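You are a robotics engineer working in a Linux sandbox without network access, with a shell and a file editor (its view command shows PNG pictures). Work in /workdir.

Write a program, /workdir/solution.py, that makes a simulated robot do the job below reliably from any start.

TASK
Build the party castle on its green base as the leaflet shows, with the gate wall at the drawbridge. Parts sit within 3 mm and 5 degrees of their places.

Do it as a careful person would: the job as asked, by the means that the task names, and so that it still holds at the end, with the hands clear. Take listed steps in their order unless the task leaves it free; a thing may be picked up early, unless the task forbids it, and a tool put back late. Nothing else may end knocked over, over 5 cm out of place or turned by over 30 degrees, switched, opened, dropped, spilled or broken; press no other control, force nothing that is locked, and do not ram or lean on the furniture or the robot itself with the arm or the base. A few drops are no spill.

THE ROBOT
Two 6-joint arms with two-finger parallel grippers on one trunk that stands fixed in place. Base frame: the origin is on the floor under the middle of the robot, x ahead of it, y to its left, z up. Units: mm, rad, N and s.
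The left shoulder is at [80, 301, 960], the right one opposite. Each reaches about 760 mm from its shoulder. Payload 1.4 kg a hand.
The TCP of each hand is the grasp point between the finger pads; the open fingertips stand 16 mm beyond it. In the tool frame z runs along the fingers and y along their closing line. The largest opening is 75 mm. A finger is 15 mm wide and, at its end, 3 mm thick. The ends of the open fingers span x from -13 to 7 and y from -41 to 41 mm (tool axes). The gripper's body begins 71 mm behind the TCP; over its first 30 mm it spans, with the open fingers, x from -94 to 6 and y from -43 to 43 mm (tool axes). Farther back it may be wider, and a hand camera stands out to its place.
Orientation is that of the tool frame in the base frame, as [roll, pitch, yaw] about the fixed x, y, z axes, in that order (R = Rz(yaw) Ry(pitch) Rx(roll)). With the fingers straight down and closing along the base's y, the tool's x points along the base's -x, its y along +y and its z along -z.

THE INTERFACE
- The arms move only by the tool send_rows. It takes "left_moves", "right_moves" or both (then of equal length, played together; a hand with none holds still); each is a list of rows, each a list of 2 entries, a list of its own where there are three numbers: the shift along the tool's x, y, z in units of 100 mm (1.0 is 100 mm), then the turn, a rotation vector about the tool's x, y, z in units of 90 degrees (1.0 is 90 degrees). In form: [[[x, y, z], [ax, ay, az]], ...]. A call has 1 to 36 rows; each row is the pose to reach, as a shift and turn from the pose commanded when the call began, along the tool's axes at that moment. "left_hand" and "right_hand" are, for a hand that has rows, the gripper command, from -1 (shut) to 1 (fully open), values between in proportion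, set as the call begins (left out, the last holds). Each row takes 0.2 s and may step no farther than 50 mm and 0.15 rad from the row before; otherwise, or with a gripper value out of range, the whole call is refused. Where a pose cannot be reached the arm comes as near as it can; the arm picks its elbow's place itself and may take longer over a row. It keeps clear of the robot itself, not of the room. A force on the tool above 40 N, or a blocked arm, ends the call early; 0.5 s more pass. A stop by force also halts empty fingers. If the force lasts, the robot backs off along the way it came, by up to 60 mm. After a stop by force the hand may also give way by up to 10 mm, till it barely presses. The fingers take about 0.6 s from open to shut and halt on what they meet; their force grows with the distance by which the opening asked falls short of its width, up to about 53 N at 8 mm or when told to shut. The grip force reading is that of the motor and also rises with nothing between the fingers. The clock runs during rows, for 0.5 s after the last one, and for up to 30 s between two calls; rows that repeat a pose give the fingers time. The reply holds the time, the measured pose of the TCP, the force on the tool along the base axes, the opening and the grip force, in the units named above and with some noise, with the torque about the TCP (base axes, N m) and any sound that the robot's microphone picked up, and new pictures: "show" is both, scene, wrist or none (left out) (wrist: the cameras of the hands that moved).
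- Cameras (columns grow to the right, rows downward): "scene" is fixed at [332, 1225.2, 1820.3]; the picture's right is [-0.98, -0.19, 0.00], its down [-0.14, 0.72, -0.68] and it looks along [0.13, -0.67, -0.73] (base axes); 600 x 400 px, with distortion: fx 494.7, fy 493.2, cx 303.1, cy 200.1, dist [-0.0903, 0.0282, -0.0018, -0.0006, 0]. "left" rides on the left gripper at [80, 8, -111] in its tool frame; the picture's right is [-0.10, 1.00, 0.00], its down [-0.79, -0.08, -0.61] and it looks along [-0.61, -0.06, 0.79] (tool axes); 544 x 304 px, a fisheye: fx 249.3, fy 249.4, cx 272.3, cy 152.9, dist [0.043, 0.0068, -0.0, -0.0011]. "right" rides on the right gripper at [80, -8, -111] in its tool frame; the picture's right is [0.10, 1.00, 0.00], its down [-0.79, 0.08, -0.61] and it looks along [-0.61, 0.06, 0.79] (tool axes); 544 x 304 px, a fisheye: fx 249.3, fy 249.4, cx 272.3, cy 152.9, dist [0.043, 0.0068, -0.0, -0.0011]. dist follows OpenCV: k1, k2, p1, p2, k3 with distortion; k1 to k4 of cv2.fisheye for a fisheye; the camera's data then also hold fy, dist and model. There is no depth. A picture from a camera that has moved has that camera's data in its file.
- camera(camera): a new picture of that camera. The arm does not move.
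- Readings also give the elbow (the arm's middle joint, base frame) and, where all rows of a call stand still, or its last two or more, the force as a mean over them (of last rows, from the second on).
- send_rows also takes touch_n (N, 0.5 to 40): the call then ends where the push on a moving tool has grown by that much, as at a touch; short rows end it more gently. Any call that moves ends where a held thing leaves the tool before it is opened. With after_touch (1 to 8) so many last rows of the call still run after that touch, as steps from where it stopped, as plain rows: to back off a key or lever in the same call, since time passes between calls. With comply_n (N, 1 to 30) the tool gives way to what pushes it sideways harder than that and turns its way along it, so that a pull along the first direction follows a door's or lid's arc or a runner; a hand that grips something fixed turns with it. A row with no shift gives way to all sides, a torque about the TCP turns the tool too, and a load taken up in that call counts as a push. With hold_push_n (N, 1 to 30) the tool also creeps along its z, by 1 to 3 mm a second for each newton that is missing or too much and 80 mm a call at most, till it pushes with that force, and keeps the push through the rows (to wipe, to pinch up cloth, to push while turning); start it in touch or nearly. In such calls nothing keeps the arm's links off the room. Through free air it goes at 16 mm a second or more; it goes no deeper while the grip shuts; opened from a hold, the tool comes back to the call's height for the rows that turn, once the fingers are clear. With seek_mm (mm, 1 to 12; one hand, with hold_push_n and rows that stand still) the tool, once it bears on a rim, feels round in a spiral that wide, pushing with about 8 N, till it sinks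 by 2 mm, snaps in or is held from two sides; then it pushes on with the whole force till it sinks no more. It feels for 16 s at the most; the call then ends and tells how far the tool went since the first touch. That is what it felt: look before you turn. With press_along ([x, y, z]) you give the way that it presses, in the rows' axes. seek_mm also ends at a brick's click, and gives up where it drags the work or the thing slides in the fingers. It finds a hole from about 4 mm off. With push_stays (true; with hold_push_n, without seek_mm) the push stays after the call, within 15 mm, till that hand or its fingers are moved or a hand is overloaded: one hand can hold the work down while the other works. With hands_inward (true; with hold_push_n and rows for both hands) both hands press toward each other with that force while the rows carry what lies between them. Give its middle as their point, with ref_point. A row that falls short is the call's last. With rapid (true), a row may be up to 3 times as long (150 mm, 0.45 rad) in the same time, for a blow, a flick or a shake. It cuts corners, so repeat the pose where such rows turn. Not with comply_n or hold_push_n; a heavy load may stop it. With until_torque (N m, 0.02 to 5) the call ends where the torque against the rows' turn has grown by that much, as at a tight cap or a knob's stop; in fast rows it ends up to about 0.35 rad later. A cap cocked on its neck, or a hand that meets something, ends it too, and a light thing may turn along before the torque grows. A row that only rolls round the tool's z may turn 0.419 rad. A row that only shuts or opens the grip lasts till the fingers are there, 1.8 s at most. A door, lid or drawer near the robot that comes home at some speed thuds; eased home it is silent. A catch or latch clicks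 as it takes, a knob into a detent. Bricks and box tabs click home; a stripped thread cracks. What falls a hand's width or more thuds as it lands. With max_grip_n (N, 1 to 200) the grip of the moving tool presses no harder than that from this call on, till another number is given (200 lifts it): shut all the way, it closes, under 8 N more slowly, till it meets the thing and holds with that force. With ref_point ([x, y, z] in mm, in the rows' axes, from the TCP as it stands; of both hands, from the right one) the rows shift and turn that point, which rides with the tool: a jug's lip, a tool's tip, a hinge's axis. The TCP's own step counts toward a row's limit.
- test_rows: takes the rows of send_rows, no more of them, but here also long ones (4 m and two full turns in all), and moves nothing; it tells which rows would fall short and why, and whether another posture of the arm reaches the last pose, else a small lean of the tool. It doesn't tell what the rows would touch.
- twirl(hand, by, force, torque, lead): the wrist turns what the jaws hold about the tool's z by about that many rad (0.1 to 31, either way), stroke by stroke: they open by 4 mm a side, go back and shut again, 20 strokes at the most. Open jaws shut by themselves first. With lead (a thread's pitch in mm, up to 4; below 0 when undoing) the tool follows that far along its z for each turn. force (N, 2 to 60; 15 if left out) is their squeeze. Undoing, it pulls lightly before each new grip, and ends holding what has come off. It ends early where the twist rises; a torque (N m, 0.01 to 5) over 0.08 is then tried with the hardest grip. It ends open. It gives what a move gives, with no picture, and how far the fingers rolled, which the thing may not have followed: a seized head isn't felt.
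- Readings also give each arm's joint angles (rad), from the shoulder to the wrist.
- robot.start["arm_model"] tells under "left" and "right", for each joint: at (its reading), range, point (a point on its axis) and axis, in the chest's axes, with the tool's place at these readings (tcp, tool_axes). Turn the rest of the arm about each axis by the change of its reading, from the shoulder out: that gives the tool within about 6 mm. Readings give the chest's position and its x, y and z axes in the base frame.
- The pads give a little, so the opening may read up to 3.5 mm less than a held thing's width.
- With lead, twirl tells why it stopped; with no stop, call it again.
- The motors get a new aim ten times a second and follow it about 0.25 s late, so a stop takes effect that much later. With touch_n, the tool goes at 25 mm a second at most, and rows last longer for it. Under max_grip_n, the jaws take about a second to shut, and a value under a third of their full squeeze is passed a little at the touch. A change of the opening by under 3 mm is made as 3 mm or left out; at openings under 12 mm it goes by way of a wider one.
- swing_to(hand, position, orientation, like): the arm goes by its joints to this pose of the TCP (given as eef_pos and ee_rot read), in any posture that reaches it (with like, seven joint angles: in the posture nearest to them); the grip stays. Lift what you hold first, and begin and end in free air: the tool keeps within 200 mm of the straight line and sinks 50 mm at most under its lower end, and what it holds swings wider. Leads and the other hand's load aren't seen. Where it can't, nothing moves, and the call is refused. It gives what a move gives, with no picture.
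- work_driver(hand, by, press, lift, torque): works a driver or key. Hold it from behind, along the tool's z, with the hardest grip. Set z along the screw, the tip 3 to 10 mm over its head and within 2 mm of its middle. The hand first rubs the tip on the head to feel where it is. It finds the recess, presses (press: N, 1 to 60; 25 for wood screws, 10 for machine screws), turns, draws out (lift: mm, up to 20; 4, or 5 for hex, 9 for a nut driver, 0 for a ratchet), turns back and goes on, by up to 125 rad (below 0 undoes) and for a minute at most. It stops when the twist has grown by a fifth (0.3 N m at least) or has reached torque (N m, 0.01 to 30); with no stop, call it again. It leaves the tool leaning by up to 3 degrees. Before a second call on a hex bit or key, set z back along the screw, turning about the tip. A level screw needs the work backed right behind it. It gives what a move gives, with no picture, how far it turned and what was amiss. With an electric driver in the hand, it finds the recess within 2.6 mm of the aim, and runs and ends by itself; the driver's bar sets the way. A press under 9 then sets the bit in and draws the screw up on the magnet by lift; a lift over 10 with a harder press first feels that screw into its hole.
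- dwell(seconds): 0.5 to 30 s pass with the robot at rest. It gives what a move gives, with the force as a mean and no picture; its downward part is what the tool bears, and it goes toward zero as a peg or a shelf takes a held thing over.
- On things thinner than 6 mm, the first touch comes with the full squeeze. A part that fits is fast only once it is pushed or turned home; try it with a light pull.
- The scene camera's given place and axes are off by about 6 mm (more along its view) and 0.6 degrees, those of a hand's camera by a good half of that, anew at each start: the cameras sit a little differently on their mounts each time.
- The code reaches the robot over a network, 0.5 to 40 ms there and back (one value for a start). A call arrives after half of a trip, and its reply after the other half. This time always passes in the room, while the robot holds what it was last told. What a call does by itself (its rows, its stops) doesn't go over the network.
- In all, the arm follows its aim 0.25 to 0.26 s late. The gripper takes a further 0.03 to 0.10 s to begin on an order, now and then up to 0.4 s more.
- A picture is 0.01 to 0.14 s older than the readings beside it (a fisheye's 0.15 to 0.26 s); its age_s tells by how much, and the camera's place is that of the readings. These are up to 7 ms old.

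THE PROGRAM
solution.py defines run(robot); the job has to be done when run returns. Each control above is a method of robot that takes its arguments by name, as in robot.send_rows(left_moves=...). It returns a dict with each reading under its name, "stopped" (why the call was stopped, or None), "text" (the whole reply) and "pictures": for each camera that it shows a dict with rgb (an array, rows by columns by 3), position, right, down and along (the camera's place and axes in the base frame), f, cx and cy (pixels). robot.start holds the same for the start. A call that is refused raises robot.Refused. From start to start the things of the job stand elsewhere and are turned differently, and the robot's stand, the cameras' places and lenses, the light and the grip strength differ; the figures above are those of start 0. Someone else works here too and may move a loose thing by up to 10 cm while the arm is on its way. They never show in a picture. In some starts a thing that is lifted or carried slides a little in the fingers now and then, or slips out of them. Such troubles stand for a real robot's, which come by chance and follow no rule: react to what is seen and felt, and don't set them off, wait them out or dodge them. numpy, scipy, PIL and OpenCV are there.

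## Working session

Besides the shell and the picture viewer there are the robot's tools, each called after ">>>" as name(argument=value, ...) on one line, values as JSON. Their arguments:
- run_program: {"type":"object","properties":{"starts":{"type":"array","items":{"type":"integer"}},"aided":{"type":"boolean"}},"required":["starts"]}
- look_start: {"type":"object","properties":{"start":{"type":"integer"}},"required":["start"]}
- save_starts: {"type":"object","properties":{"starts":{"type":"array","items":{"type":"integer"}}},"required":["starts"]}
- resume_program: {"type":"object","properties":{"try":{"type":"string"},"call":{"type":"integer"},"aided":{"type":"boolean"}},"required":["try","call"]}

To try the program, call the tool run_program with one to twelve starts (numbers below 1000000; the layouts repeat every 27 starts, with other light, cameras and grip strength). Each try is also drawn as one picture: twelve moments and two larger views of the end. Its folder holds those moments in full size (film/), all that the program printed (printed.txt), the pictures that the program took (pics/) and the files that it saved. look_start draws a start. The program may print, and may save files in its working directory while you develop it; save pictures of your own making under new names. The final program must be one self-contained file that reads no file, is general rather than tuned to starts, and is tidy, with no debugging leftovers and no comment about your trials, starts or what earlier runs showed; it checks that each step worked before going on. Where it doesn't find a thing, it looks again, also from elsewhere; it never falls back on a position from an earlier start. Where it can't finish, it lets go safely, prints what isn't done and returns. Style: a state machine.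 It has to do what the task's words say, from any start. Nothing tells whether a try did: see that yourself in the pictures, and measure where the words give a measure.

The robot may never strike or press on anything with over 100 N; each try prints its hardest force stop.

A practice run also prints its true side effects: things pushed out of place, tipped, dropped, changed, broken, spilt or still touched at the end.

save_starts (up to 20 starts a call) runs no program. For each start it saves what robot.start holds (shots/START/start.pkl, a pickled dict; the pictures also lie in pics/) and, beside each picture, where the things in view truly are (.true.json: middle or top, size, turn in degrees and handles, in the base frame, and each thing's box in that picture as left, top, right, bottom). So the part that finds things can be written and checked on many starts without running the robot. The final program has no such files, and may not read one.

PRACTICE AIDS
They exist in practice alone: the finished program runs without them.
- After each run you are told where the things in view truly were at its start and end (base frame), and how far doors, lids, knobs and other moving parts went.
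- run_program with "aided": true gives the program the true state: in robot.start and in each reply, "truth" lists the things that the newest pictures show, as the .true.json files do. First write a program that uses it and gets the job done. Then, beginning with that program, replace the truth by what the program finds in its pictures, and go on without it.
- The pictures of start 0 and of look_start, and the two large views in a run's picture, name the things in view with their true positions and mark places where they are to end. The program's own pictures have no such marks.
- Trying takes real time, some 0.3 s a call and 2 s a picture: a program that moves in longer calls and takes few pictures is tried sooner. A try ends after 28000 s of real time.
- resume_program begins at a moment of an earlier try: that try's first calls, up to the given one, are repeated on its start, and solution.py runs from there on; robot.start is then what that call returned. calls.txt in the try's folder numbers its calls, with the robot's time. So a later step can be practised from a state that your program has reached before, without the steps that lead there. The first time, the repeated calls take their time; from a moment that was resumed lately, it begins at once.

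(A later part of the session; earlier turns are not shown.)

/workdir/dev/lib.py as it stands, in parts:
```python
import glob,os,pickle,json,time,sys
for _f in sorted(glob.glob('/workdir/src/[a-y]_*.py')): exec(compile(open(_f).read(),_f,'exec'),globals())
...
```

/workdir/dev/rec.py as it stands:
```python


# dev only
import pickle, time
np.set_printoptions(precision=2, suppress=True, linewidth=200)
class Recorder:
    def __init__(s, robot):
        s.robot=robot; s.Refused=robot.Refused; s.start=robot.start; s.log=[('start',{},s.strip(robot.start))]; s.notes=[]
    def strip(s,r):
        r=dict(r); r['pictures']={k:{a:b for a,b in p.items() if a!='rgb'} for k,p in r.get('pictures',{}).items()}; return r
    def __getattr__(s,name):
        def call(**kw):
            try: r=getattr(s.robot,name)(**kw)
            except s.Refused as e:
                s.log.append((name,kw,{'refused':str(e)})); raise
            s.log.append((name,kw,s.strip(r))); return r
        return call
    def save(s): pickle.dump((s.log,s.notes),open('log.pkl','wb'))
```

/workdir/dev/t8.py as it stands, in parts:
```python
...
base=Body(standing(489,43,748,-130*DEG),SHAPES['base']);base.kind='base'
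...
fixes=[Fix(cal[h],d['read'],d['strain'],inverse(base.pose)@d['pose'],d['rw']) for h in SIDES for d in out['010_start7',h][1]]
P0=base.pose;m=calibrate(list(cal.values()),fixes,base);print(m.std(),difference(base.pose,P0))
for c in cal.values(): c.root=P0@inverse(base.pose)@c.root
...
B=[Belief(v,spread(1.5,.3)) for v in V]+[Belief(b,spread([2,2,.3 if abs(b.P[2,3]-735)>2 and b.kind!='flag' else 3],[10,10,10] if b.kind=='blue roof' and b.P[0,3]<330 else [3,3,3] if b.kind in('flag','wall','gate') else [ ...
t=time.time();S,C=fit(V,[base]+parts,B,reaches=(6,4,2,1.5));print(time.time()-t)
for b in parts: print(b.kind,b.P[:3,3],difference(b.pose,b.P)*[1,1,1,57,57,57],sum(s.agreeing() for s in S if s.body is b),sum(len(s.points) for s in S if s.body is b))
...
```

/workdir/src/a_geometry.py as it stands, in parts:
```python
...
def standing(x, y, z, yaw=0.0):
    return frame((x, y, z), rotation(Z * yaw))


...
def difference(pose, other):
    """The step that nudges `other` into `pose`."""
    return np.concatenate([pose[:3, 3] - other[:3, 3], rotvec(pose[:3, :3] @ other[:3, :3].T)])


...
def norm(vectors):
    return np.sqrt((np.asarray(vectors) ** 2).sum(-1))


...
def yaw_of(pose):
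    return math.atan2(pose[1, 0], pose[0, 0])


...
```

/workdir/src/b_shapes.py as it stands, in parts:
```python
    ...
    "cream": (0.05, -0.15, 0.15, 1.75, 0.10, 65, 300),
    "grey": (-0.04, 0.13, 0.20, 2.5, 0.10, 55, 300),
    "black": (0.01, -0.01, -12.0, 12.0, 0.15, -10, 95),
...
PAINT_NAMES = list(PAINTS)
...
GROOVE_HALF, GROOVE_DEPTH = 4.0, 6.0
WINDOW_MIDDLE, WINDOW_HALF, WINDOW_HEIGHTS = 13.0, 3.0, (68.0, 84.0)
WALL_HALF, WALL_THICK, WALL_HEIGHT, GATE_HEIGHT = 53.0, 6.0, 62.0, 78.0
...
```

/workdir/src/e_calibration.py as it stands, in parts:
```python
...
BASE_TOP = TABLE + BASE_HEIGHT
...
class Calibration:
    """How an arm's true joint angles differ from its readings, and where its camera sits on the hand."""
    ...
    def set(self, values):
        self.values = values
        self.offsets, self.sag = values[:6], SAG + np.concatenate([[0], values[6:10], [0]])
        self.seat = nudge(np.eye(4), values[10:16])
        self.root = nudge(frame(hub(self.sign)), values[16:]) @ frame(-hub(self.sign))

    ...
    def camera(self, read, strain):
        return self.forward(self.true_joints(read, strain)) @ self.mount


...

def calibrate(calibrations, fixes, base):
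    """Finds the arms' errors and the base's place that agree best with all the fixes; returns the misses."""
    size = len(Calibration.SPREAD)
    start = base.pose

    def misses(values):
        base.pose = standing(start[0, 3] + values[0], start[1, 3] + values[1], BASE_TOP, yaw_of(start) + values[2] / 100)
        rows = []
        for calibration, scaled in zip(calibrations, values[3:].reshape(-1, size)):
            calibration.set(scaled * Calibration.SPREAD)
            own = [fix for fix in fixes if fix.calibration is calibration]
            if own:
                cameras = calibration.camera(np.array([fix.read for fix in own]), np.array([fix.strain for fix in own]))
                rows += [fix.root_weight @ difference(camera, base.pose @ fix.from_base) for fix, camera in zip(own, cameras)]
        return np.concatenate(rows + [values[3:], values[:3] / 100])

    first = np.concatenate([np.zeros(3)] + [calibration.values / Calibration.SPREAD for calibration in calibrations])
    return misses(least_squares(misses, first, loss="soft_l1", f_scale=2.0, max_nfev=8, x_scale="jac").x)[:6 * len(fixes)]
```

View /workdir/viz/a.png

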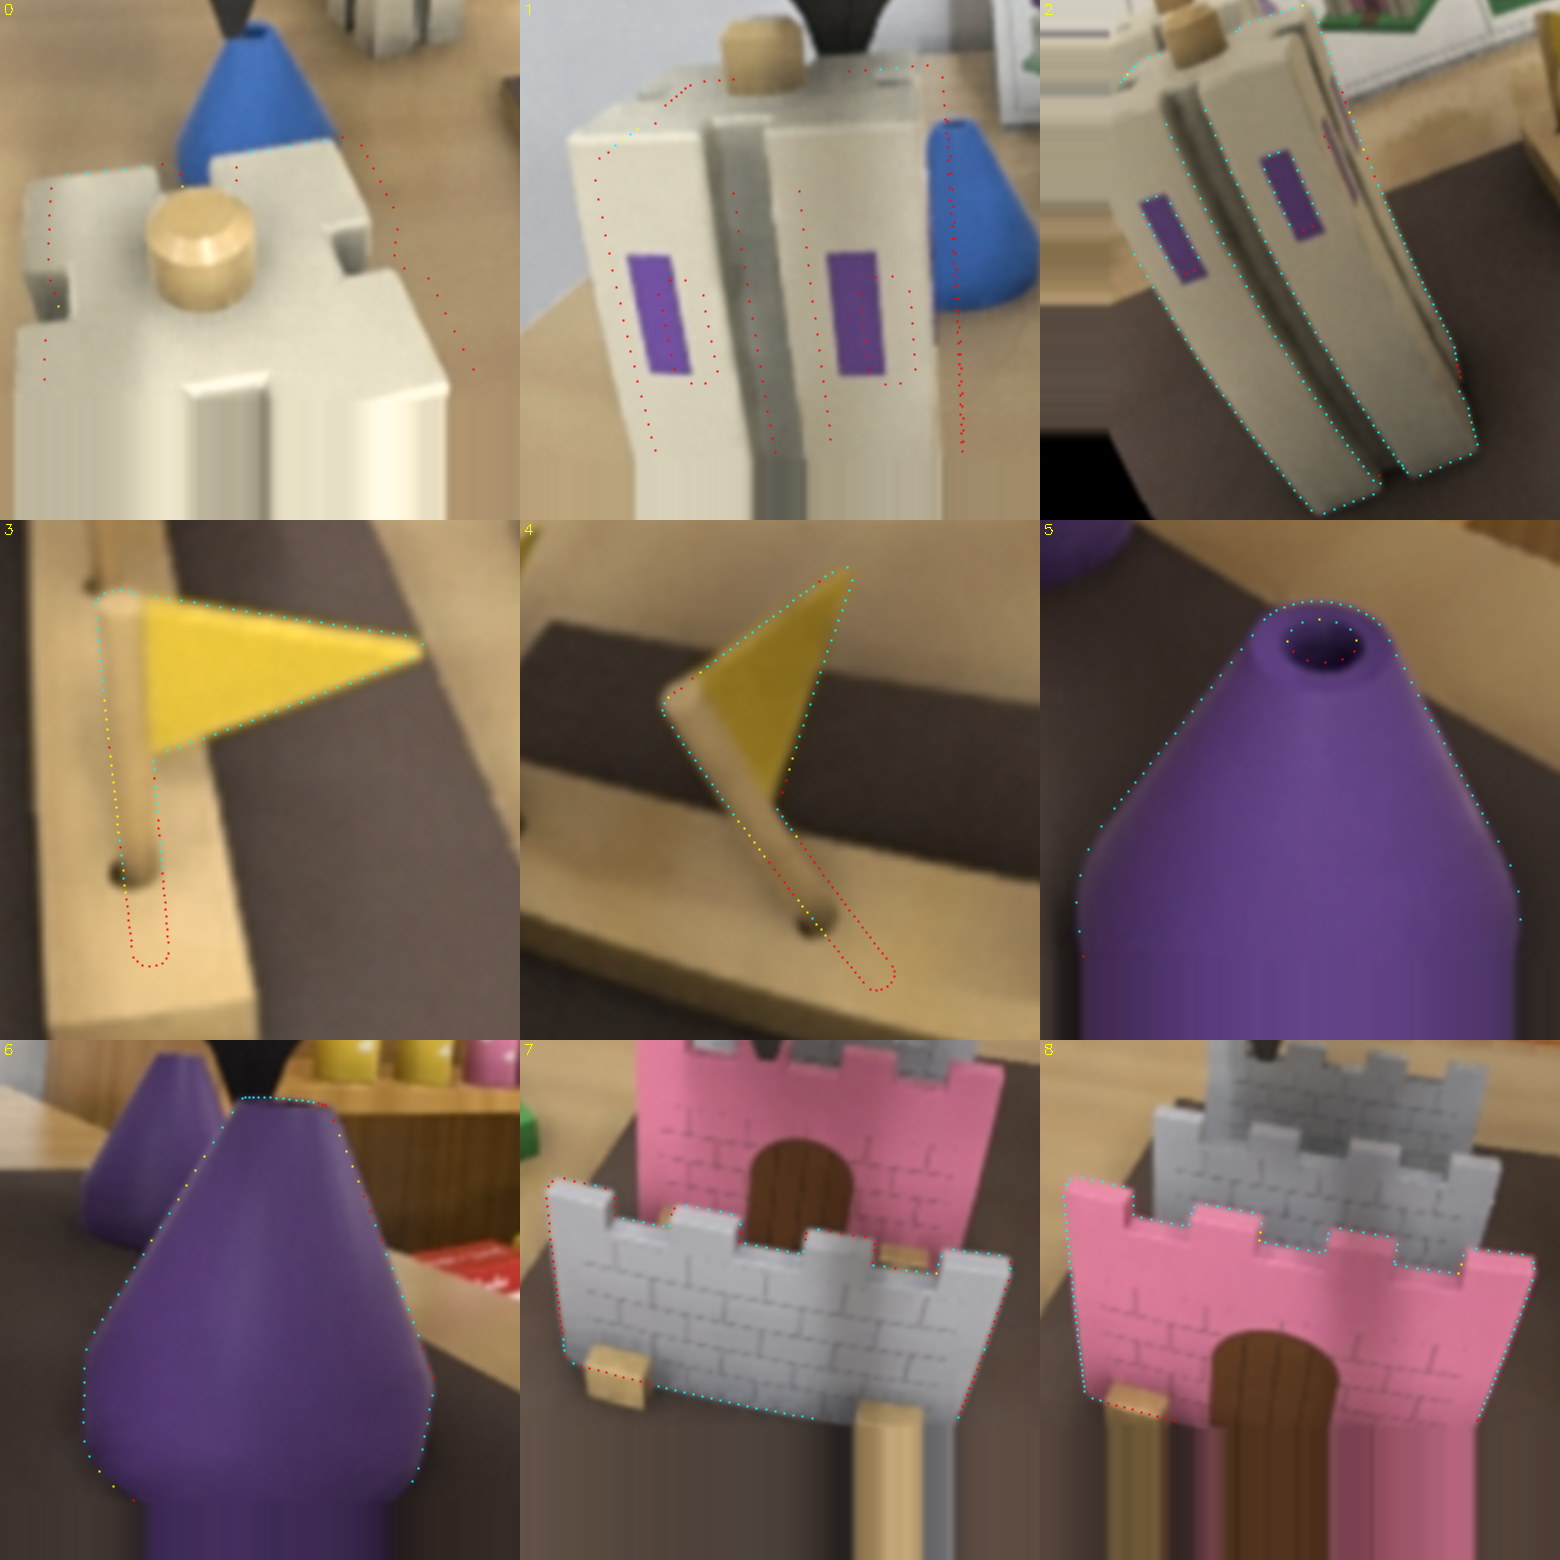

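```bash
cd /workdir; python3 - <<'E'
s=open('src/e_calibration.py').read()
a=s.index('def calibrate')
s=s[:a]+'''def calibrate(calibrations, fixes, base):
    """Finds the arms' errors and the base's place that agree best with all the fixes; returns each fix's miss."""
    size, start = len(Calibration.SPREAD), base.pose
    groups = [[fix for fix in fixes if fix.calibration is calibration] for calibration in calibrations]

    def misses(values):
        base.pose = standing(*start[:2, 3] + 30 * values[:2], BASE_TOP, yaw_of(start) + 0.2 * values[2])
        rows = []
        for calibration, own, scaled in zip(calibrations, groups, values[3:].reshape(-1, size)):
            calibration.set(scaled * Calibration.SPREAD)
            if own:
                cameras = calibration.camera(np.array([fix.read for fix in own]), np.array([fix.strain for fix in own]))
                rows += [fix.root_weight @ difference(camera, base.pose @ fix.from_base) for fix, camera in zip(own, cameras)]
        return np.concatenate(rows)

    values = np.concatenate([np.zeros(3)] + [calibration.values / Calibration.SPREAD for calibration in calibrations])
    for _ in range(5):
        miss = misses(values)
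        slope = np.array([misses(values + step) - miss for step in 1e-3 * np.eye(len(values))]).T * 1e3
        sizes = norm(miss.reshape(-1, 6))
        weighted = slope / np.repeat(1 + (sizes / max(4, 2 * np.median(sizes))) ** 2, 6)[:, None]
        values = values - np.linalg.solve(weighted.T @ slope + np.eye(len(values)), weighted.T @ miss + values)
    return norm(misses(values).reshape(-1, 6))
'''
open('src/e_calibration.py','w').write(s)
s=open('src/b_shapes.py').read()
s=s.replace('"grey": (-0.04, 0.13, 0.20, 2.5, 0.10, 55, 300)','"grey": (-0.03, 0.07, -0.4, 3.5, 0.10, 65, 300)').replace('(68.0, 84.0)','(66.0, 84.0)')
open('src/b_shapes.py','w').write(s)
E
sed -i '/least_squares/d' src/a_geometry.py; sed -i 's/^import glob,os/from scipy.optimize import least_squares\nimport glob,os/' dev/lib.py
cd dev; sed -i "s/print(m.std(),difference/print(m.round(1),difference/; s/^        if k=='tower' and t.*//; s/reaches=(6,4,2,1.5))/reaches=(8,4,2,1.5))/" t8.py; python3 t8.py; cat > t9.py <<'E'
from lib import *
R=pickle.load(open('res.pkl','rb'))
def rep(name,kind,sel,val=None):
    out=[]
    for lo,hi in((0,140),(140,220),(220,350)):
        e=[];px=[]
        for k,P,T,O,pa,m,d in R:
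            if k.endswith(kind) and len(P):
                s=sel(P,T,O,pa)&(d>lo)&(d<=hi)&(abs(m)<2.5);e+=list((-m*d/249)[s])
        out.append('%5.2f (%d, sd %.2f)'%(np.median(e),len(e),1.48*np.median(abs(e-np.median(e)))) if len(e)>3 else '  -  ')
    print('%-22s'%name,' '.join('%-22s'%o for o in out))
pu=PAINT_NAMES.index('purple');lat=lambda P:np.minimum(abs(P[:,0]),abs(P[:,1]));ver=lambda T:abs(T[:,2])>.95;hor=lambda T:abs(T[:,2])<.05
print('found edge lies outward of the model by (mm), at <140, <220, <350 mm')
rep('base outline top','base',lambda P,T,O,p:(p[:,1]==-1)&(P[:,2]>-2)&hor(T))
rep('base outline bottom','base',lambda P,T,O,p:(p[:,1]==-1)&(P[:,2]<-16)&hor(T))
rep('socket near','base',lambda P,T,O,p:(p[:,1]==-2)&(O[:,2]>0))
rep('socket far','base',lambda P,T,O,p:(p[:,1]==-2)&(O[:,2]<0))
rep('bridge side','base',lambda P,T,O,p:(p[:,1]>=0)&(abs(T[:,1])>.9))
rep('bridge end','base',lambda P,T,O,p:(p[:,1]>=0)&(abs(T[:,0])>.9))
rep('win top','tower',lambda P,T,O,p:(p[:,0]==pu)&hor(T)&(P[:,2]>75))
rep('win bottom','tower',lambda P,T,O,p:(p[:,0]==pu)&hor(T)&(P[:,2]<75))
rep('win inner','tower',lambda P,T,O,p:(p[:,0]==pu)&ver(T)&(lat(P)<13))
rep('win outer','tower',lambda P,T,O,p:(p[:,0]==pu)&ver(T)&(lat(P)>13))
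rep('groove occl','tower',lambda P,T,O,p:(p[:,1]==-2)&((O[:,:2]*P[:,:2]*(abs(P[:,:2])>20)).sum(1)>3))
rep('groove crease','tower',lambda P,T,O,p:(p[:,1]==-2)&((O[:,:2]*P[:,:2]*(abs(P[:,:2])>20)).sum(1)<-3))
rep('groove front','tower',lambda P,T,O,p:(p[:,1]==-2)&(abs((O[:,:2]*P[:,:2]*(abs(P[:,:2])>20)).sum(1))<3))
rep('tower side','tower',lambda P,T,O,p:(p[:,1]==-1)&ver(T)&(lat(P)>20))
rep('tower top','tower',lambda P,T,O,p:(p[:,1]==-1)&hor(T)&(P[:,2]>90))
rep('tower bottom','tower',lambda P,T,O,p:(p[:,1]==-1)&hor(T)&(P[:,2]<9))
for z0,z1 in((-1,1),(1,7),(7,13.9),(13.9,14.1),(14.1,22),(22,34),(34,45),(45,53.9),(53.9,55)): rep('roof z%g-%g'%(z0,z1),'roof',lambda P,T,O,p:(p[:,1]==-1)&(P[:,2]>z0)&(P[:,2]<z1))
rep('roof hole','roof',lambda P,T,O,p:(p[:,1]==-2))
for k,H in(('wall',62),('gate',78)):
  rep(k+' ends',k,lambda P,T,O,p:ver(T)&(abs(P[:,0])>52))
  for a,b in((5,10),(20,26),(35,41)): rep(k+' merlon x%d'%a,k,lambda P,T,O,p:ver(T)&(abs(P[:,0])>a)&(abs(P[:,0])<b))
  rep(k+' top',k,lambda P,T,O,p:(abs(T[:,0])>.9)&(P[:,2]>H-1))
  rep(k+' crenel',k,lambda P,T,O,p:(abs(T[:,0])>.9)&(abs(P[:,2]-H+8)<2))
  rep(k+' bottom',k,lambda P,T,O,p:(abs(T[:,0])>.9)&(P[:,2]<1))
ye=PAINT_NAMES.index('yellow')
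rep('pole','flag',lambda P,T,O,p:(p[:,0]!=ye)&ver(T)&(P[:,2]>22))
rep('pole top','flag',lambda P,T,O,p:(p[:,0]!=ye)&(P[:,2]>61.5))
for a,b in((3,15),(22,34)):
  rep('penn up x%d'%a,'flag',lambda P,T,O,p:(p[:,0]==ye)&(P[:,2]>51)&(P[:,0]>a)&(P[:,0]<b))
  rep('penn low x%d'%a,'flag',lambda P,T,O,p:(p[:,0]==ye)&(P[:,2]<51)&(P[:,0]>a)&(P[:,0]<b))
E
python3 t9.py
```

```text
[8.2 2.4 2.3 2.6 3.2 1.7 2.5 1.5 2.6 3.1 1.5 2.4 3.  1.7 3.3 2.3 3.3 1.2 3.1 1.1 2.3 1.5 2.1 3.1 3.  1.7 3.  1.  4.3 1.5 1.4 1.4 1.7 2.5 1.6 2.7 1.2 1.  1.1 4.5 1.8 2.1 1.8 2.  1.6 1.2 0.4 2.3 3.2
 2.7 1.8 1.7] [-0.19  1.22  0.    0.    0.    0.01]
7.154831647872925
tower [569. 388. 739.] [ 1.47  1.61  0.23  0.04 -0.05 -0.52] 6343 9774
wall [ 522. -220.  739.] [-0.33 -0.17  0.3  -0.    0.07 -0.31] 3296 4354
blue roof [590. 589. 730.] [ 1.52  3.37 -0.35 -0.02  0.07 -8.98] 1489 1820
flag [387. 279. 738.] [ 0.24  2.36  1.21  3.04 -0.1  -0.04] 2213 3436
tower [485. 365. 739.] [ 0.72  1.44  0.27 -0.05  0.09 -0.34] 7043 9774
wall [ 399. -209.  739.] [-0.9   0.43  0.32  0.04  0.06 -0.27] 2702 3666
purple roof [ 420. -346.  739.] [-1.34 -0.44  0.03  0.02  0.09 -0.14] 1257 1522
flag [449. 279. 738.] [0.37 2.15 1.23 3.04 0.   0.08] 2965 4400
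tower [456. 602. 730.] [ 0.67  2.48  0.32 -0.04 -0.06 -0.09] 3999 7068
wall [ 584. -225.  739.] [-0.66 -0.82  0.41  0.05  0.08 -0.24] 2877 3896
purple roof [ 530. -389.  739.] [-0.16 -1.43 -0.03  0.1  -0.04  5.44] 1478 1708
flag [511. 279. 738.] [0.01 1.94 0.95 2.89 0.63 0.68] 3178 4543
tower [678. 523. 730.] [ 2.95  2.69  0.21  0.07 -0.18 -0.59] 4333 7638
gate [ 461. -214.  739.] [-1.04 -0.42  0.34 -0.05 -0.02 -0.28] 3956 5143
blue roof [325. 339. 736.] [  7.49   1.94   0.48   1.92 -15.45 -19.38] 1503 1816
[0.61 1.18 0.36 0.09 0.1  0.15]
found edge lies outward of the model by (mm), at <140, <220, <350 mm
base outline top        0.07 (14, sd 0.10)     0.01 (153, sd 0.13)    0.06 (2202, sd 0.21) 
base outline bottom    -0.03 (17, sd 0.06)    -0.12 (16, sd 0.05)    -0.06 (2762, sd 0.24) 
socket near            -0.05 (44, sd 0.19)     0.03 (98, sd 0.12)    -0.02 (2568, sd 0.20) 
socket far              0.05 (6, sd 0.04)      0.13 (131, sd 0.15)    0.18 (2638, sd 0.20) 
bridge side             0.02 (47, sd 0.09)     0.10 (7, sd 0.06)     -0.09 (782, sd 0.39)  
bridge end              0.34 (18, sd 0.14)     0.20 (12, sd 0.07)     0.08 (362, sd 0.19)  
win top                -0.13 (5, sd 0.01)     -0.02 (10, sd 0.10)    -0.21 (37, sd 0.13)   
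win bottom              0.31 (4, sd 0.14)     -0.01 (10, sd 0.04)     0.13 (31, sd 0.10)   
win inner              -0.01 (15, sd 0.07)     0.02 (31, sd 0.07)     0.05 (164, sd 0.23)  
win outer               0.08 (16, sd 0.13)    -0.08 (30, sd 0.06)    -0.15 (163, sd 0.24)  
groove occl            -0.01 (19, sd 0.13)    -0.03 (93, sd 0.10)    -0.10 (886, sd 0.15)  
groove crease           0.26 (19, sd 0.06)     0.12 (74, sd 0.09)     0.25 (912, sd 0.21)  
groove front             -                      -                      -                   
tower side              0.02 (75, sd 0.10)    -0.04 (88, sd 0.12)    -0.03 (792, sd 0.18)  
tower top               0.02 (111, sd 0.09)    0.13 (31, sd 0.47)     0.01 (292, sd 0.35)  
tower bottom             -                    -0.09 (19, sd 0.13)    -0.02 (227, sd 0.28)  
roof z-1-1             -0.35 (4, sd 0.21)     -0.14 (45, sd 0.24)    -0.16 (138, sd 0.36)  
roof z1-7               0.01 (4, sd 0.08)       -                     0.23 (35, sd 0.38)   
roof z7-13.9           -0.01 (6, sd 0.08)      0.21 (7, sd 0.35)      0.32 (29, sd 0.46)   
roof z13.9-14.1        -0.23 (16, sd 0.16)    -0.07 (26, sd 0.16)    -0.22 (31, sd 0.74)   
roof z14.1-22          -0.25 (15, sd 0.16)    -0.78 (7, sd 0.34)     -0.64 (45, sd 0.53)   
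roof z22-34            -0.15 (29, sd 0.13)    -0.47 (15, sd 0.33)    -0.37 (84, sd 0.50)   
roof z34-45             0.08 (23, sd 0.13)    -0.10 (18, sd 0.19)    -0.08 (65, sd 0.39)   
roof z45-53.9           0.23 (24, sd 0.14)     0.32 (22, sd 0.34)     0.23 (60, sd 0.26)   
roof z53.9-55           0.08 (45, sd 0.13)    -0.06 (40, sd 0.43)    -0.01 (121, sd 0.33)  
roof hole              -0.58 (29, sd 0.20)    -0.10 (19, sd 0.32)    -0.25 (40, sd 0.37)   
wall ends               0.01 (4, sd 0.02)      0.01 (171, sd 0.17)   -0.03 (999, sd 0.19)  
wall merlon x5           -                    -0.10 (28, sd 0.36)    -0.00 (96, sd 0.33)   
wall merlon x20          -                    -0.06 (19, sd 0.35)    -0.15 (88, sd 0.45)   
wall merlon x35          -                    -0.08 (26, sd 0.22)    -0.11 (88, sd 0.49)   
wall top               -0.00 (4, sd 0.01)     -0.02 (162, sd 0.11)    0.00 (549, sd 0.11)  
wall crenel              -                     0.00 (99, sd 0.12)     0.01 (381, sd 0.14)  
wall bottom              -                     0.13 (40, sd 0.12)     0.02 (312, sd 0.17)  
gate ends              -0.05 (56, sd 0.07)     0.00 (156, sd 0.12)   -0.05 (751, sd 0.20)  
gate merlon x5           -                     0.01 (24, sd 0.13)    -0.03 (38, sd 0.31)   
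gate merlon x20          -                     0.01 (13, sd 0.12)     0.00 (38, sd 0.37)   
gate merlon x35        -0.04 (5, sd 0.05)     -0.02 (19, sd 0.59)    -0.01 (37, sd 0.41)   
gate top               -0.13 (18, sd 0.10)     0.02 (114, sd 0.12)   -0.02 (245, sd 0.12)  
gate crenel             0.17 (5, sd 0.05)      0.08 (136, sd 0.23)   -0.03 (159, sd 0.16)  
gate bottom            -0.20 (4, sd 0.06)      0.12 (30, sd 0.14)     0.02 (110, sd 0.30)  
pole                    0.02 (93, sd 0.31)    -0.06 (180, sd 0.24)    0.03 (611, sd 0.42)  
pole top                0.14 (18, sd 0.27)     0.13 (38, sd 0.34)    -0.08 (184, sd 0.24)  
penn up x3             -0.03 (30, sd 0.15)    -0.19 (46, sd 0.45)     0.06 (203, sd 0.24)  
penn low x3            -0.09 (8, sd 0.05)     -0.12 (47, sd 0.13)    -0.22 (136, sd 0.19)  
penn up x22            -0.17 (8, sd 0.05)     -0.24 (40, sd 0.16)    -0.12 (241, sd 0.19)  
penn low x22           -0.13 (8, sd 0.07)     -0.03 (42, sd 0.13)     0.05 (235, sd 0.21)  
```

```bash
cd /workdir; ls; wc -l src/* dev/*.py; cat dev/build.sh
```

```text
__pycache__
dev
mont.py
pics
runs
shots
solution.py
src
start0
tr.py
viz
  101 src/a_geometry.py
  205 src/b_shapes.py
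  208 src/c_vision.py
  108 src/d_arm.py
   77 src/e_calibration.py
  101 src/f_driver.py
   26 dev/base_lib.py
   19 dev/c1.py
   12 dev/crop.py
   26 dev/f1.py
   12 dev/f2.py
   13 dev/f3.py
   51 dev/f4.py
   14 dev/g1.py
   20 dev/k1.py
    9 dev/k2.py
   64 dev/kin.py
   65 dev/lib.py
   22 dev/m_cal.py
   19 dev/plot.py
   18 dev/rec.py
   14 dev/show.py
   10 dev/t1.py
   11 dev/t2.py
    3 dev/t3.py
   20 dev/t4.py
   28 dev/t5.py
   14 dev/t6.py
   12 dev/t7.py
   32 dev/t8.py
   43 dev/t9.py
   43 dev/v1.py
   82 dev/v2.py
   34 dev/v3.py
   20 dev/v4.py
   16 dev/z1.py
 1572 total
#!/bin/sh
# build.sh [dev main file]
cd /workdir
if [ -n "$1" ]; then cat src/[a-y]_*.py dev/rec.py "$1" > solution.py; else cat src/[a-z]_*.py > solution.py; fi
python3 -m py_compile solution.py
```

```bash
cd /workdir; cat src/a_geometry.py src/b_shapes.py
```

```text
"""Builds the party castle with two arms and their hand cameras.

Poses are 4 x 4 matrices in the base frame (mm, rad).
"""
import collections
import functools
import itertools
import math

import cv2
import numpy as np
from scipy.spatial import ConvexHull
from scipy.spatial.transform import Rotation

# ---------------------------------------------------------------- geometry

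DEG = math.pi / 180
X, Y, Z = np.eye(3)


def rotation(vector):
    return cv2.Rodrigues(np.asarray(vector, float))[0]


def rotvec(matrix):
    sine = 0.5 * np.array([matrix[2, 1] - matrix[1, 2], matrix[0, 2] - matrix[2, 0], matrix[1, 0] - matrix[0, 1]])
    size, cosine = math.sqrt(sine @ sine), 0.5 * (matrix[0, 0] + matrix[1, 1] + matrix[2, 2] - 1)
    if size < 1e-4:
        return sine if cosine > 0 else Rotation.from_matrix(matrix).as_rotvec()
    return sine * math.atan2(size, cosine) / size


def frame(position=(0, 0, 0), axes=None):
    pose = np.eye(4)
    pose[:3, 3] = position
    if axes is not None:
        pose[:3, :3] = axes
    return pose


def turn(axis, angle):
    return frame(axes=rotation(axis * angle))


def standing(x, y, z, yaw=0.0):
    return frame((x, y, z), rotation(Z * yaw))


def inverse(pose):
    return frame(-pose[:3, 3] @ pose[:3, :3], pose[:3, :3].T)


def apply(pose, points):
    return np.asarray(points, float) @ pose[:3, :3].T + pose[:3, 3]


def nudge(pose, step):
    """Shifts a pose and turns it about its own origin, both along the outer axes."""
    return frame(pose[:3, 3] + step[:3], rotation(step[3:]) @ pose[:3, :3])


def difference(pose, other):
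    """The step that nudges `other` into `pose`."""
    return np.concatenate([pose[:3, 3] - other[:3, 3], rotvec(pose[:3, :3] @ other[:3, :3].T)])


def shifted(pose, shift):
    return frame(shift) @ pose


def norm(vectors):
    return np.sqrt((np.asarray(vectors) ** 2).sum(-1))


def unit(vectors):
    return vectors / (norm(vectors)[..., None] + 1e-12)


def cross(a, b):
    return a[..., [1, 2, 0]] * b[..., [2, 0, 1]] - a[..., [2, 0, 1]] * b[..., [1, 2, 0]]


def wrap(angle, period=2 * math.pi):
    return (angle + period / 2) % period - period / 2


def yaw_of(pose):
    return math.atan2(pose[1, 0], pose[0, 0])


def lean_of(pose):
    return math.acos(min(1.0, max(-1.0, pose[2, 2])))


def along(start, end, spacing, trim=0.0):
    """Evenly spaced points on a segment."""
    length = norm(end - start)
    trim = min(trim, length / 2)
    count = max(1, round((length - 2 * trim) / spacing))
    shares = (trim + (np.arange(count) + 0.5) * (length - 2 * trim) / count) / length
    return start + shares[:, None] * (end - start)


# ---------------------------------------------------------------- shapes

# Colours as log(red / green) and log(blue / green), how far they may be washed out or deepened
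# (as shares of that), how far they may stray sideways, and the range of their brightness.
PAINTS = {
    "green": (-0.66, -0.74, 0.45, 2.5, 0.30, 10, 300),
    "brown": (0.52, -0.42, 0.65, 2.0, 0.20, 10, 300),
    "purple": (0.42, 0.76, 0.45, 2.0, 0.22, 10, 300),
    "blue": (-0.60, 0.52, 0.50, 2.5, 0.25, 10, 300),
    "pink": (0.55, 0.28, 0.50, 2.0, 0.17, 30, 300),
    "yellow": (0.15, -1.05, 0.62, 2.0, 0.20, 45, 300),
    "wood": (0.17, -0.40, 0.62, 1.6, 0.11, 45, 300),
    "cream": (0.05, -0.15, 0.15, 1.75, 0.10, 65, 300),
    "grey": (-0.03, 0.07, -0.4, 3.5, 0.10, 65, 300),
    "black": (0.01, -0.01, -12.0, 12.0, 0.15, -10, 95),
}
PAINT_NAMES = list(PAINTS)
PAINT_TABLE = np.array(list(PAINTS.values()), np.float32)
OUTLINE, DARKER = -1, -2  # what lies beyond an edge, where that is not a paint


class Solid:
    """A convex piece of a thing."""

    def __init__(self, corners, paint=None, bevel=0.0):
        self.corners = np.asarray(corners, float)
        self.paint, self.bevel = paint, bevel
        self.hull = ConvexHull(self.corners)
        self.planes = np.unique(self.hull.equations.round(5), axis=0)

    def edges(self):
        """Yields the ends of each edge and the normals of its two faces."""
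        hull = self.hull
        for i, neighbours in enumerate(hull.neighbors):
            for k, j in enumerate(neighbours):
                first, second = hull.equations[i, :3], hull.equations[j, :3]
                if j > i and first @ second < 0.9999:
                    yield *self.corners[np.delete(hull.simplices[i], k)], first, second

    def skin(self, spacing):
        """Points all over the surface, with their normals."""
        points, normals = [], []
        for simplex, plane in zip(self.hull.simplices, self.hull.equations):
            a, b, c = self.corners[simplex]
            n = math.ceil(max(norm(a - b), norm(b - c), norm(c - a)) / spacing * 1.5)
            shares = np.array([(i, j, n - i - j) for i in range(n + 1) for j in range(n + 1 - i)]) / n
            points.append(shares @ [a, b, c])
            normals.append(np.tile(plane[:3], (len(shares), 1)))
        points, normals = np.vstack(points), np.vstack(normals)
        kept = np.unique(np.round(points / spacing), axis=0, return_index=True)[1]
        return points[kept], normals[kept]


def box(xs, ys, zs, paint=None, bevel=0.0):
    return Solid(list(itertools.product(xs, ys, zs)), paint, bevel)


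def circle(radius, z, count):
    return [(radius * math.cos(a), radius * math.sin(a), z) for a in np.arange(count) * 2 * math.pi / count]


def turned(profile, count, paint=None):
    return Solid([corner for radius, z in profile for corner in circle(radius, z, count)], paint)


class Mark:
    """Lines on a face, running anticlockwise round a patch of paint, or with that paint on their left."""

    def __init__(self, corners, normal, inside, beyond, closed=True):
        corners = np.asarray(corners, float)
        self.lines = list(zip(corners, np.roll(corners, -1, 0)))[:None if closed else -1]
        self.normal, self.inside, self.beyond = np.asarray(normal, float), inside, beyond


class Shape:
    """A rigid thing: solids that hide and obstruct, and the edges by which it is found in pictures."""

    def __init__(self, solids, marks=(), spacing=2.5):
        self.solids = solids
        self.corners = np.vstack([solid.corners for solid in solids])
        self.centre = (self.corners.min(0) + self.corners.max(0)) / 2
        self.radius = norm(self.corners - self.centre).max()
        self.planes = np.vstack([solid.planes for solid in solids]).astype(np.float32)
        self.starts = np.cumsum([0] + [len(solid.planes) for solid in solids[:-1]])
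        rows = []
        for solid in solids:
            if solid.paint:
                rows += [self.edge_rows(a, b, first, second, solid.bevel, solid.paint, OUTLINE, spacing)
                         for a, b, first, second in solid.edges()]
        for mark in marks:
            rows += [self.edge_rows(a, b, mark.normal, mark.normal, 0, mark.inside, mark.beyond, spacing)
                     for a, b in mark.lines]
        self.edges = np.vstack(rows) if rows else np.zeros((0, 15))

    @staticmethod
    def edge_rows(start, end, first, second, bevel, inside, beyond, spacing):
        points = along(start, end, spacing, 1.0)
        paints = [PAINT_NAMES.index(paint) if paint in PAINTS else paint for paint in (inside, beyond)]
        common = np.concatenate([unit(end - start), first, second, [bevel], paints])
        return np.hstack([points, np.tile(common, (len(points), 1))])

    def distance(self, points):
        """How far points lie outside (a little short near corners); negative inside."""
        heights = self.planes[:, :3] @ np.asarray(points, np.float32).T + self.planes[:, 3:]
        return np.maximum.reduceat(heights, self.starts).min(0)

    def hides(self, eye, points, grow=0.0):
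        """Whether the shape, grown by so much, lies between the eye and each point."""
        rays = points - eye
        share = np.clip((rays @ (self.centre - eye)) / (rays * rays).sum(1), 0, 1)
        near = norm(eye + share[:, None] * rays - self.centre) < self.radius + 2 * abs(grow)
        hidden = np.zeros(len(points), bool)
        if near.any():
            height = (self.planes[:, :3] @ eye + self.planes[:, 3] - grow).astype(np.float32)[:, None]
            slope = self.planes[:, :3] @ rays[near].astype(np.float32).T
            crossing = -height / np.where(abs(slope) < 1e-6, 1e-6, slope)
            enter = np.maximum.reduceat(np.where(slope <= -1e-6, crossing, 0), self.starts)
            leave = np.minimum.reduceat(np.where(slope <= -1e-6, 1, crossing), self.starts)
            hidden[near] = (np.maximum(enter, 0) < np.minimum(leave, 1)).any(0)
        return hidden

    def visible_edges(self, eye):
        """Edge points that the eye sees: places, directions, outward directions and the paints on both sides."""
        rays = unit(self.edges[:, :3] - eye)
        first, second = (self.edges[:, 6:9] * rays).sum(1), (self.edges[:, 9:12] * rays).sum(1)
        outline = self.edges[:, 14] == OUTLINE
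        kept = np.where(outline, first * second < 0, first < -0.2) & (abs((self.edges[:, 3:6] * rays).sum(1)) < 0.96)
        rows, rays, outline = self.edges[kept], rays[kept], outline[kept]
        normals = rows[:, 6:9] + rows[:, 9:12]
        outward = unit(cross(rays, rows[:, 3:6]))
        outward[outline] *= np.sign((outward * normals).sum(1))[outline, None]
        points = rows[:, :3] + rows[:, 12:13] * (outward - normals)
        beside = rows[:, :3] + 1.0 * outward + 400 * rays
        kept = ~self.hides(eye, np.where(outline[:, None], beside, points - 1.5 * rays))
        return points[kept], rows[kept, 3:6], outward[kept], rows[kept, 13:15].astype(int)


def rectangle(xs, ys, z=0.0):
    return [(xs[0], ys[0], z), (xs[1], ys[0], z), (xs[1], ys[1], z), (xs[0], ys[1], z)]


# The castle as the leaflet shows it, in the frame of the base's top; the drawbridge points along -y.
SOCKETS = [(-70, -65), (70, -65), (70, 75), (-70, 75)]
SOCKET_HALF, SOCKET_DEPTH, BASE_HEIGHT = 22.7, 10.0, 18.0
TOWER_HALF, TOWER_HEIGHT, PEG_HEIGHT = 22.0, 100.0, 10.0
GROOVE_HALF, GROOVE_DEPTH = 4.0, 6.0
WINDOW_MIDDLE, WINDOW_HALF, WINDOW_HEIGHTS = 13.0, 3.0, (66.0, 84.0)
WALL_HALF, WALL_THICK, WALL_HEIGHT, GATE_HEIGHT = 53.0, 6.0, 62.0, 78.0
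MERLON, MERLON_HEIGHT = 106 / 7, 8.0
ROOF_RADIUS, ROOF_SKIRT, ROOF_HEIGHT, ROOF_TOP, ROOF_HOLE = 27.0, 14.0, 54.0, 6.5, 3.5
POLE_RADIUS, FLAG_HEIGHT, PENNANT_LENGTH, PENNANT_HEIGHT = 2.5, 62.0, 34.5, 22.0


def base_shape():
    marks = [Mark(rectangle((x - SOCKET_HALF, x + SOCKET_HALF), (y - SOCKET_HALF, y + SOCKET_HALF))[::-1],
                  Z, "green", DARKER) for x, y in SOCKETS]
    marks.append(Mark(np.roll(rectangle((-18, 18), (-108.5, -69)), -1, 0), Z, "brown", "green", closed=False))
    return Shape([box((-105, 105), (-110, 110), (-BASE_HEIGHT, 0), "green", 0.5)], marks, spacing=3.5)


def tower_shape():
    core, heights = TOWER_HALF - GROOVE_DEPTH, (0, TOWER_HEIGHT)
    top = TOWER_HEIGHT + PEG_HEIGHT
    solids = [box((-core, core), (-core, core), heights),
              turned([(6, TOWER_HEIGHT), (6, top - 1.5), (4.5, top)], 16)]
    marks = []
    for x, y in itertools.product((-1, 1), repeat=2):
        solids.append(box((x * GROOVE_HALF, x * TOWER_HALF), (y * GROOVE_HALF, y * TOWER_HALF), heights, "cream", 0.5))
    for quarter in range(4):
        face = turn(Z, quarter * math.pi / 2) @ frame((0, -TOWER_HALF, 0)) @ turn(X, math.pi / 2)
        for side in (-1, 1):
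            window = rectangle((side * WINDOW_MIDDLE - WINDOW_HALF, side * WINDOW_MIDDLE + WINDOW_HALF), WINDOW_HEIGHTS)
            marks.append(Mark(apply(face, window), face[:3, 2], "purple", "cream"))
            rim = [(side * GROOVE_HALF, TOWER_HEIGHT - 2, 0), (side * GROOVE_HALF, 2, 0)][::side]
            marks.append(Mark(apply(face, rim), face[:3, 2], "cream", DARKER, closed=False))
    return Shape(solids, marks)


def wall_shape(height, paint):
    faces, top = (-WALL_THICK / 2, WALL_THICK / 2), height - MERLON_HEIGHT
    solids = [box((-WALL_HALF, WALL_HALF), faces, (0, top), paint, 0.4)]
    for left in np.linspace(-WALL_HALF, WALL_HALF - MERLON, 4):
        solids.append(box((left, left + MERLON), faces, (top - 2, height), paint, 0.4))
    return Shape(solids)


def roof_shape(paint):
    cone = turned([(ROOF_RADIUS, 0), (ROOF_RADIUS, ROOF_SKIRT), (ROOF_TOP, ROOF_HEIGHT)], 40, paint)
    return Shape([cone], [Mark(circle(ROOF_HOLE, ROOF_HEIGHT, 12)[::-1], Z, paint, DARKER)])


def flag_shape():
    outline = [(POLE_RADIUS, FLAG_HEIGHT - PENNANT_HEIGHT), (PENNANT_LENGTH, FLAG_HEIGHT - PENNANT_HEIGHT / 2),
               (POLE_RADIUS, FLAG_HEIGHT)]
    pennant = Solid([(x, y, z) for x, z in outline for y in (-1.5, 1.5)], "yellow")
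    return Shape([turned([(POLE_RADIUS, 0), (POLE_RADIUS, FLAG_HEIGHT)], 16, "wood"), pennant], spacing=1.5)


SHAPES = {
    "base": base_shape(), "tower": tower_shape(), "flag": flag_shape(),
    "wall": wall_shape(WALL_HEIGHT, "grey"), "gate": wall_shape(GATE_HEIGHT, "pink"),
    "blue roof": roof_shape("blue"), "purple roof": roof_shape("purple"),
}
```

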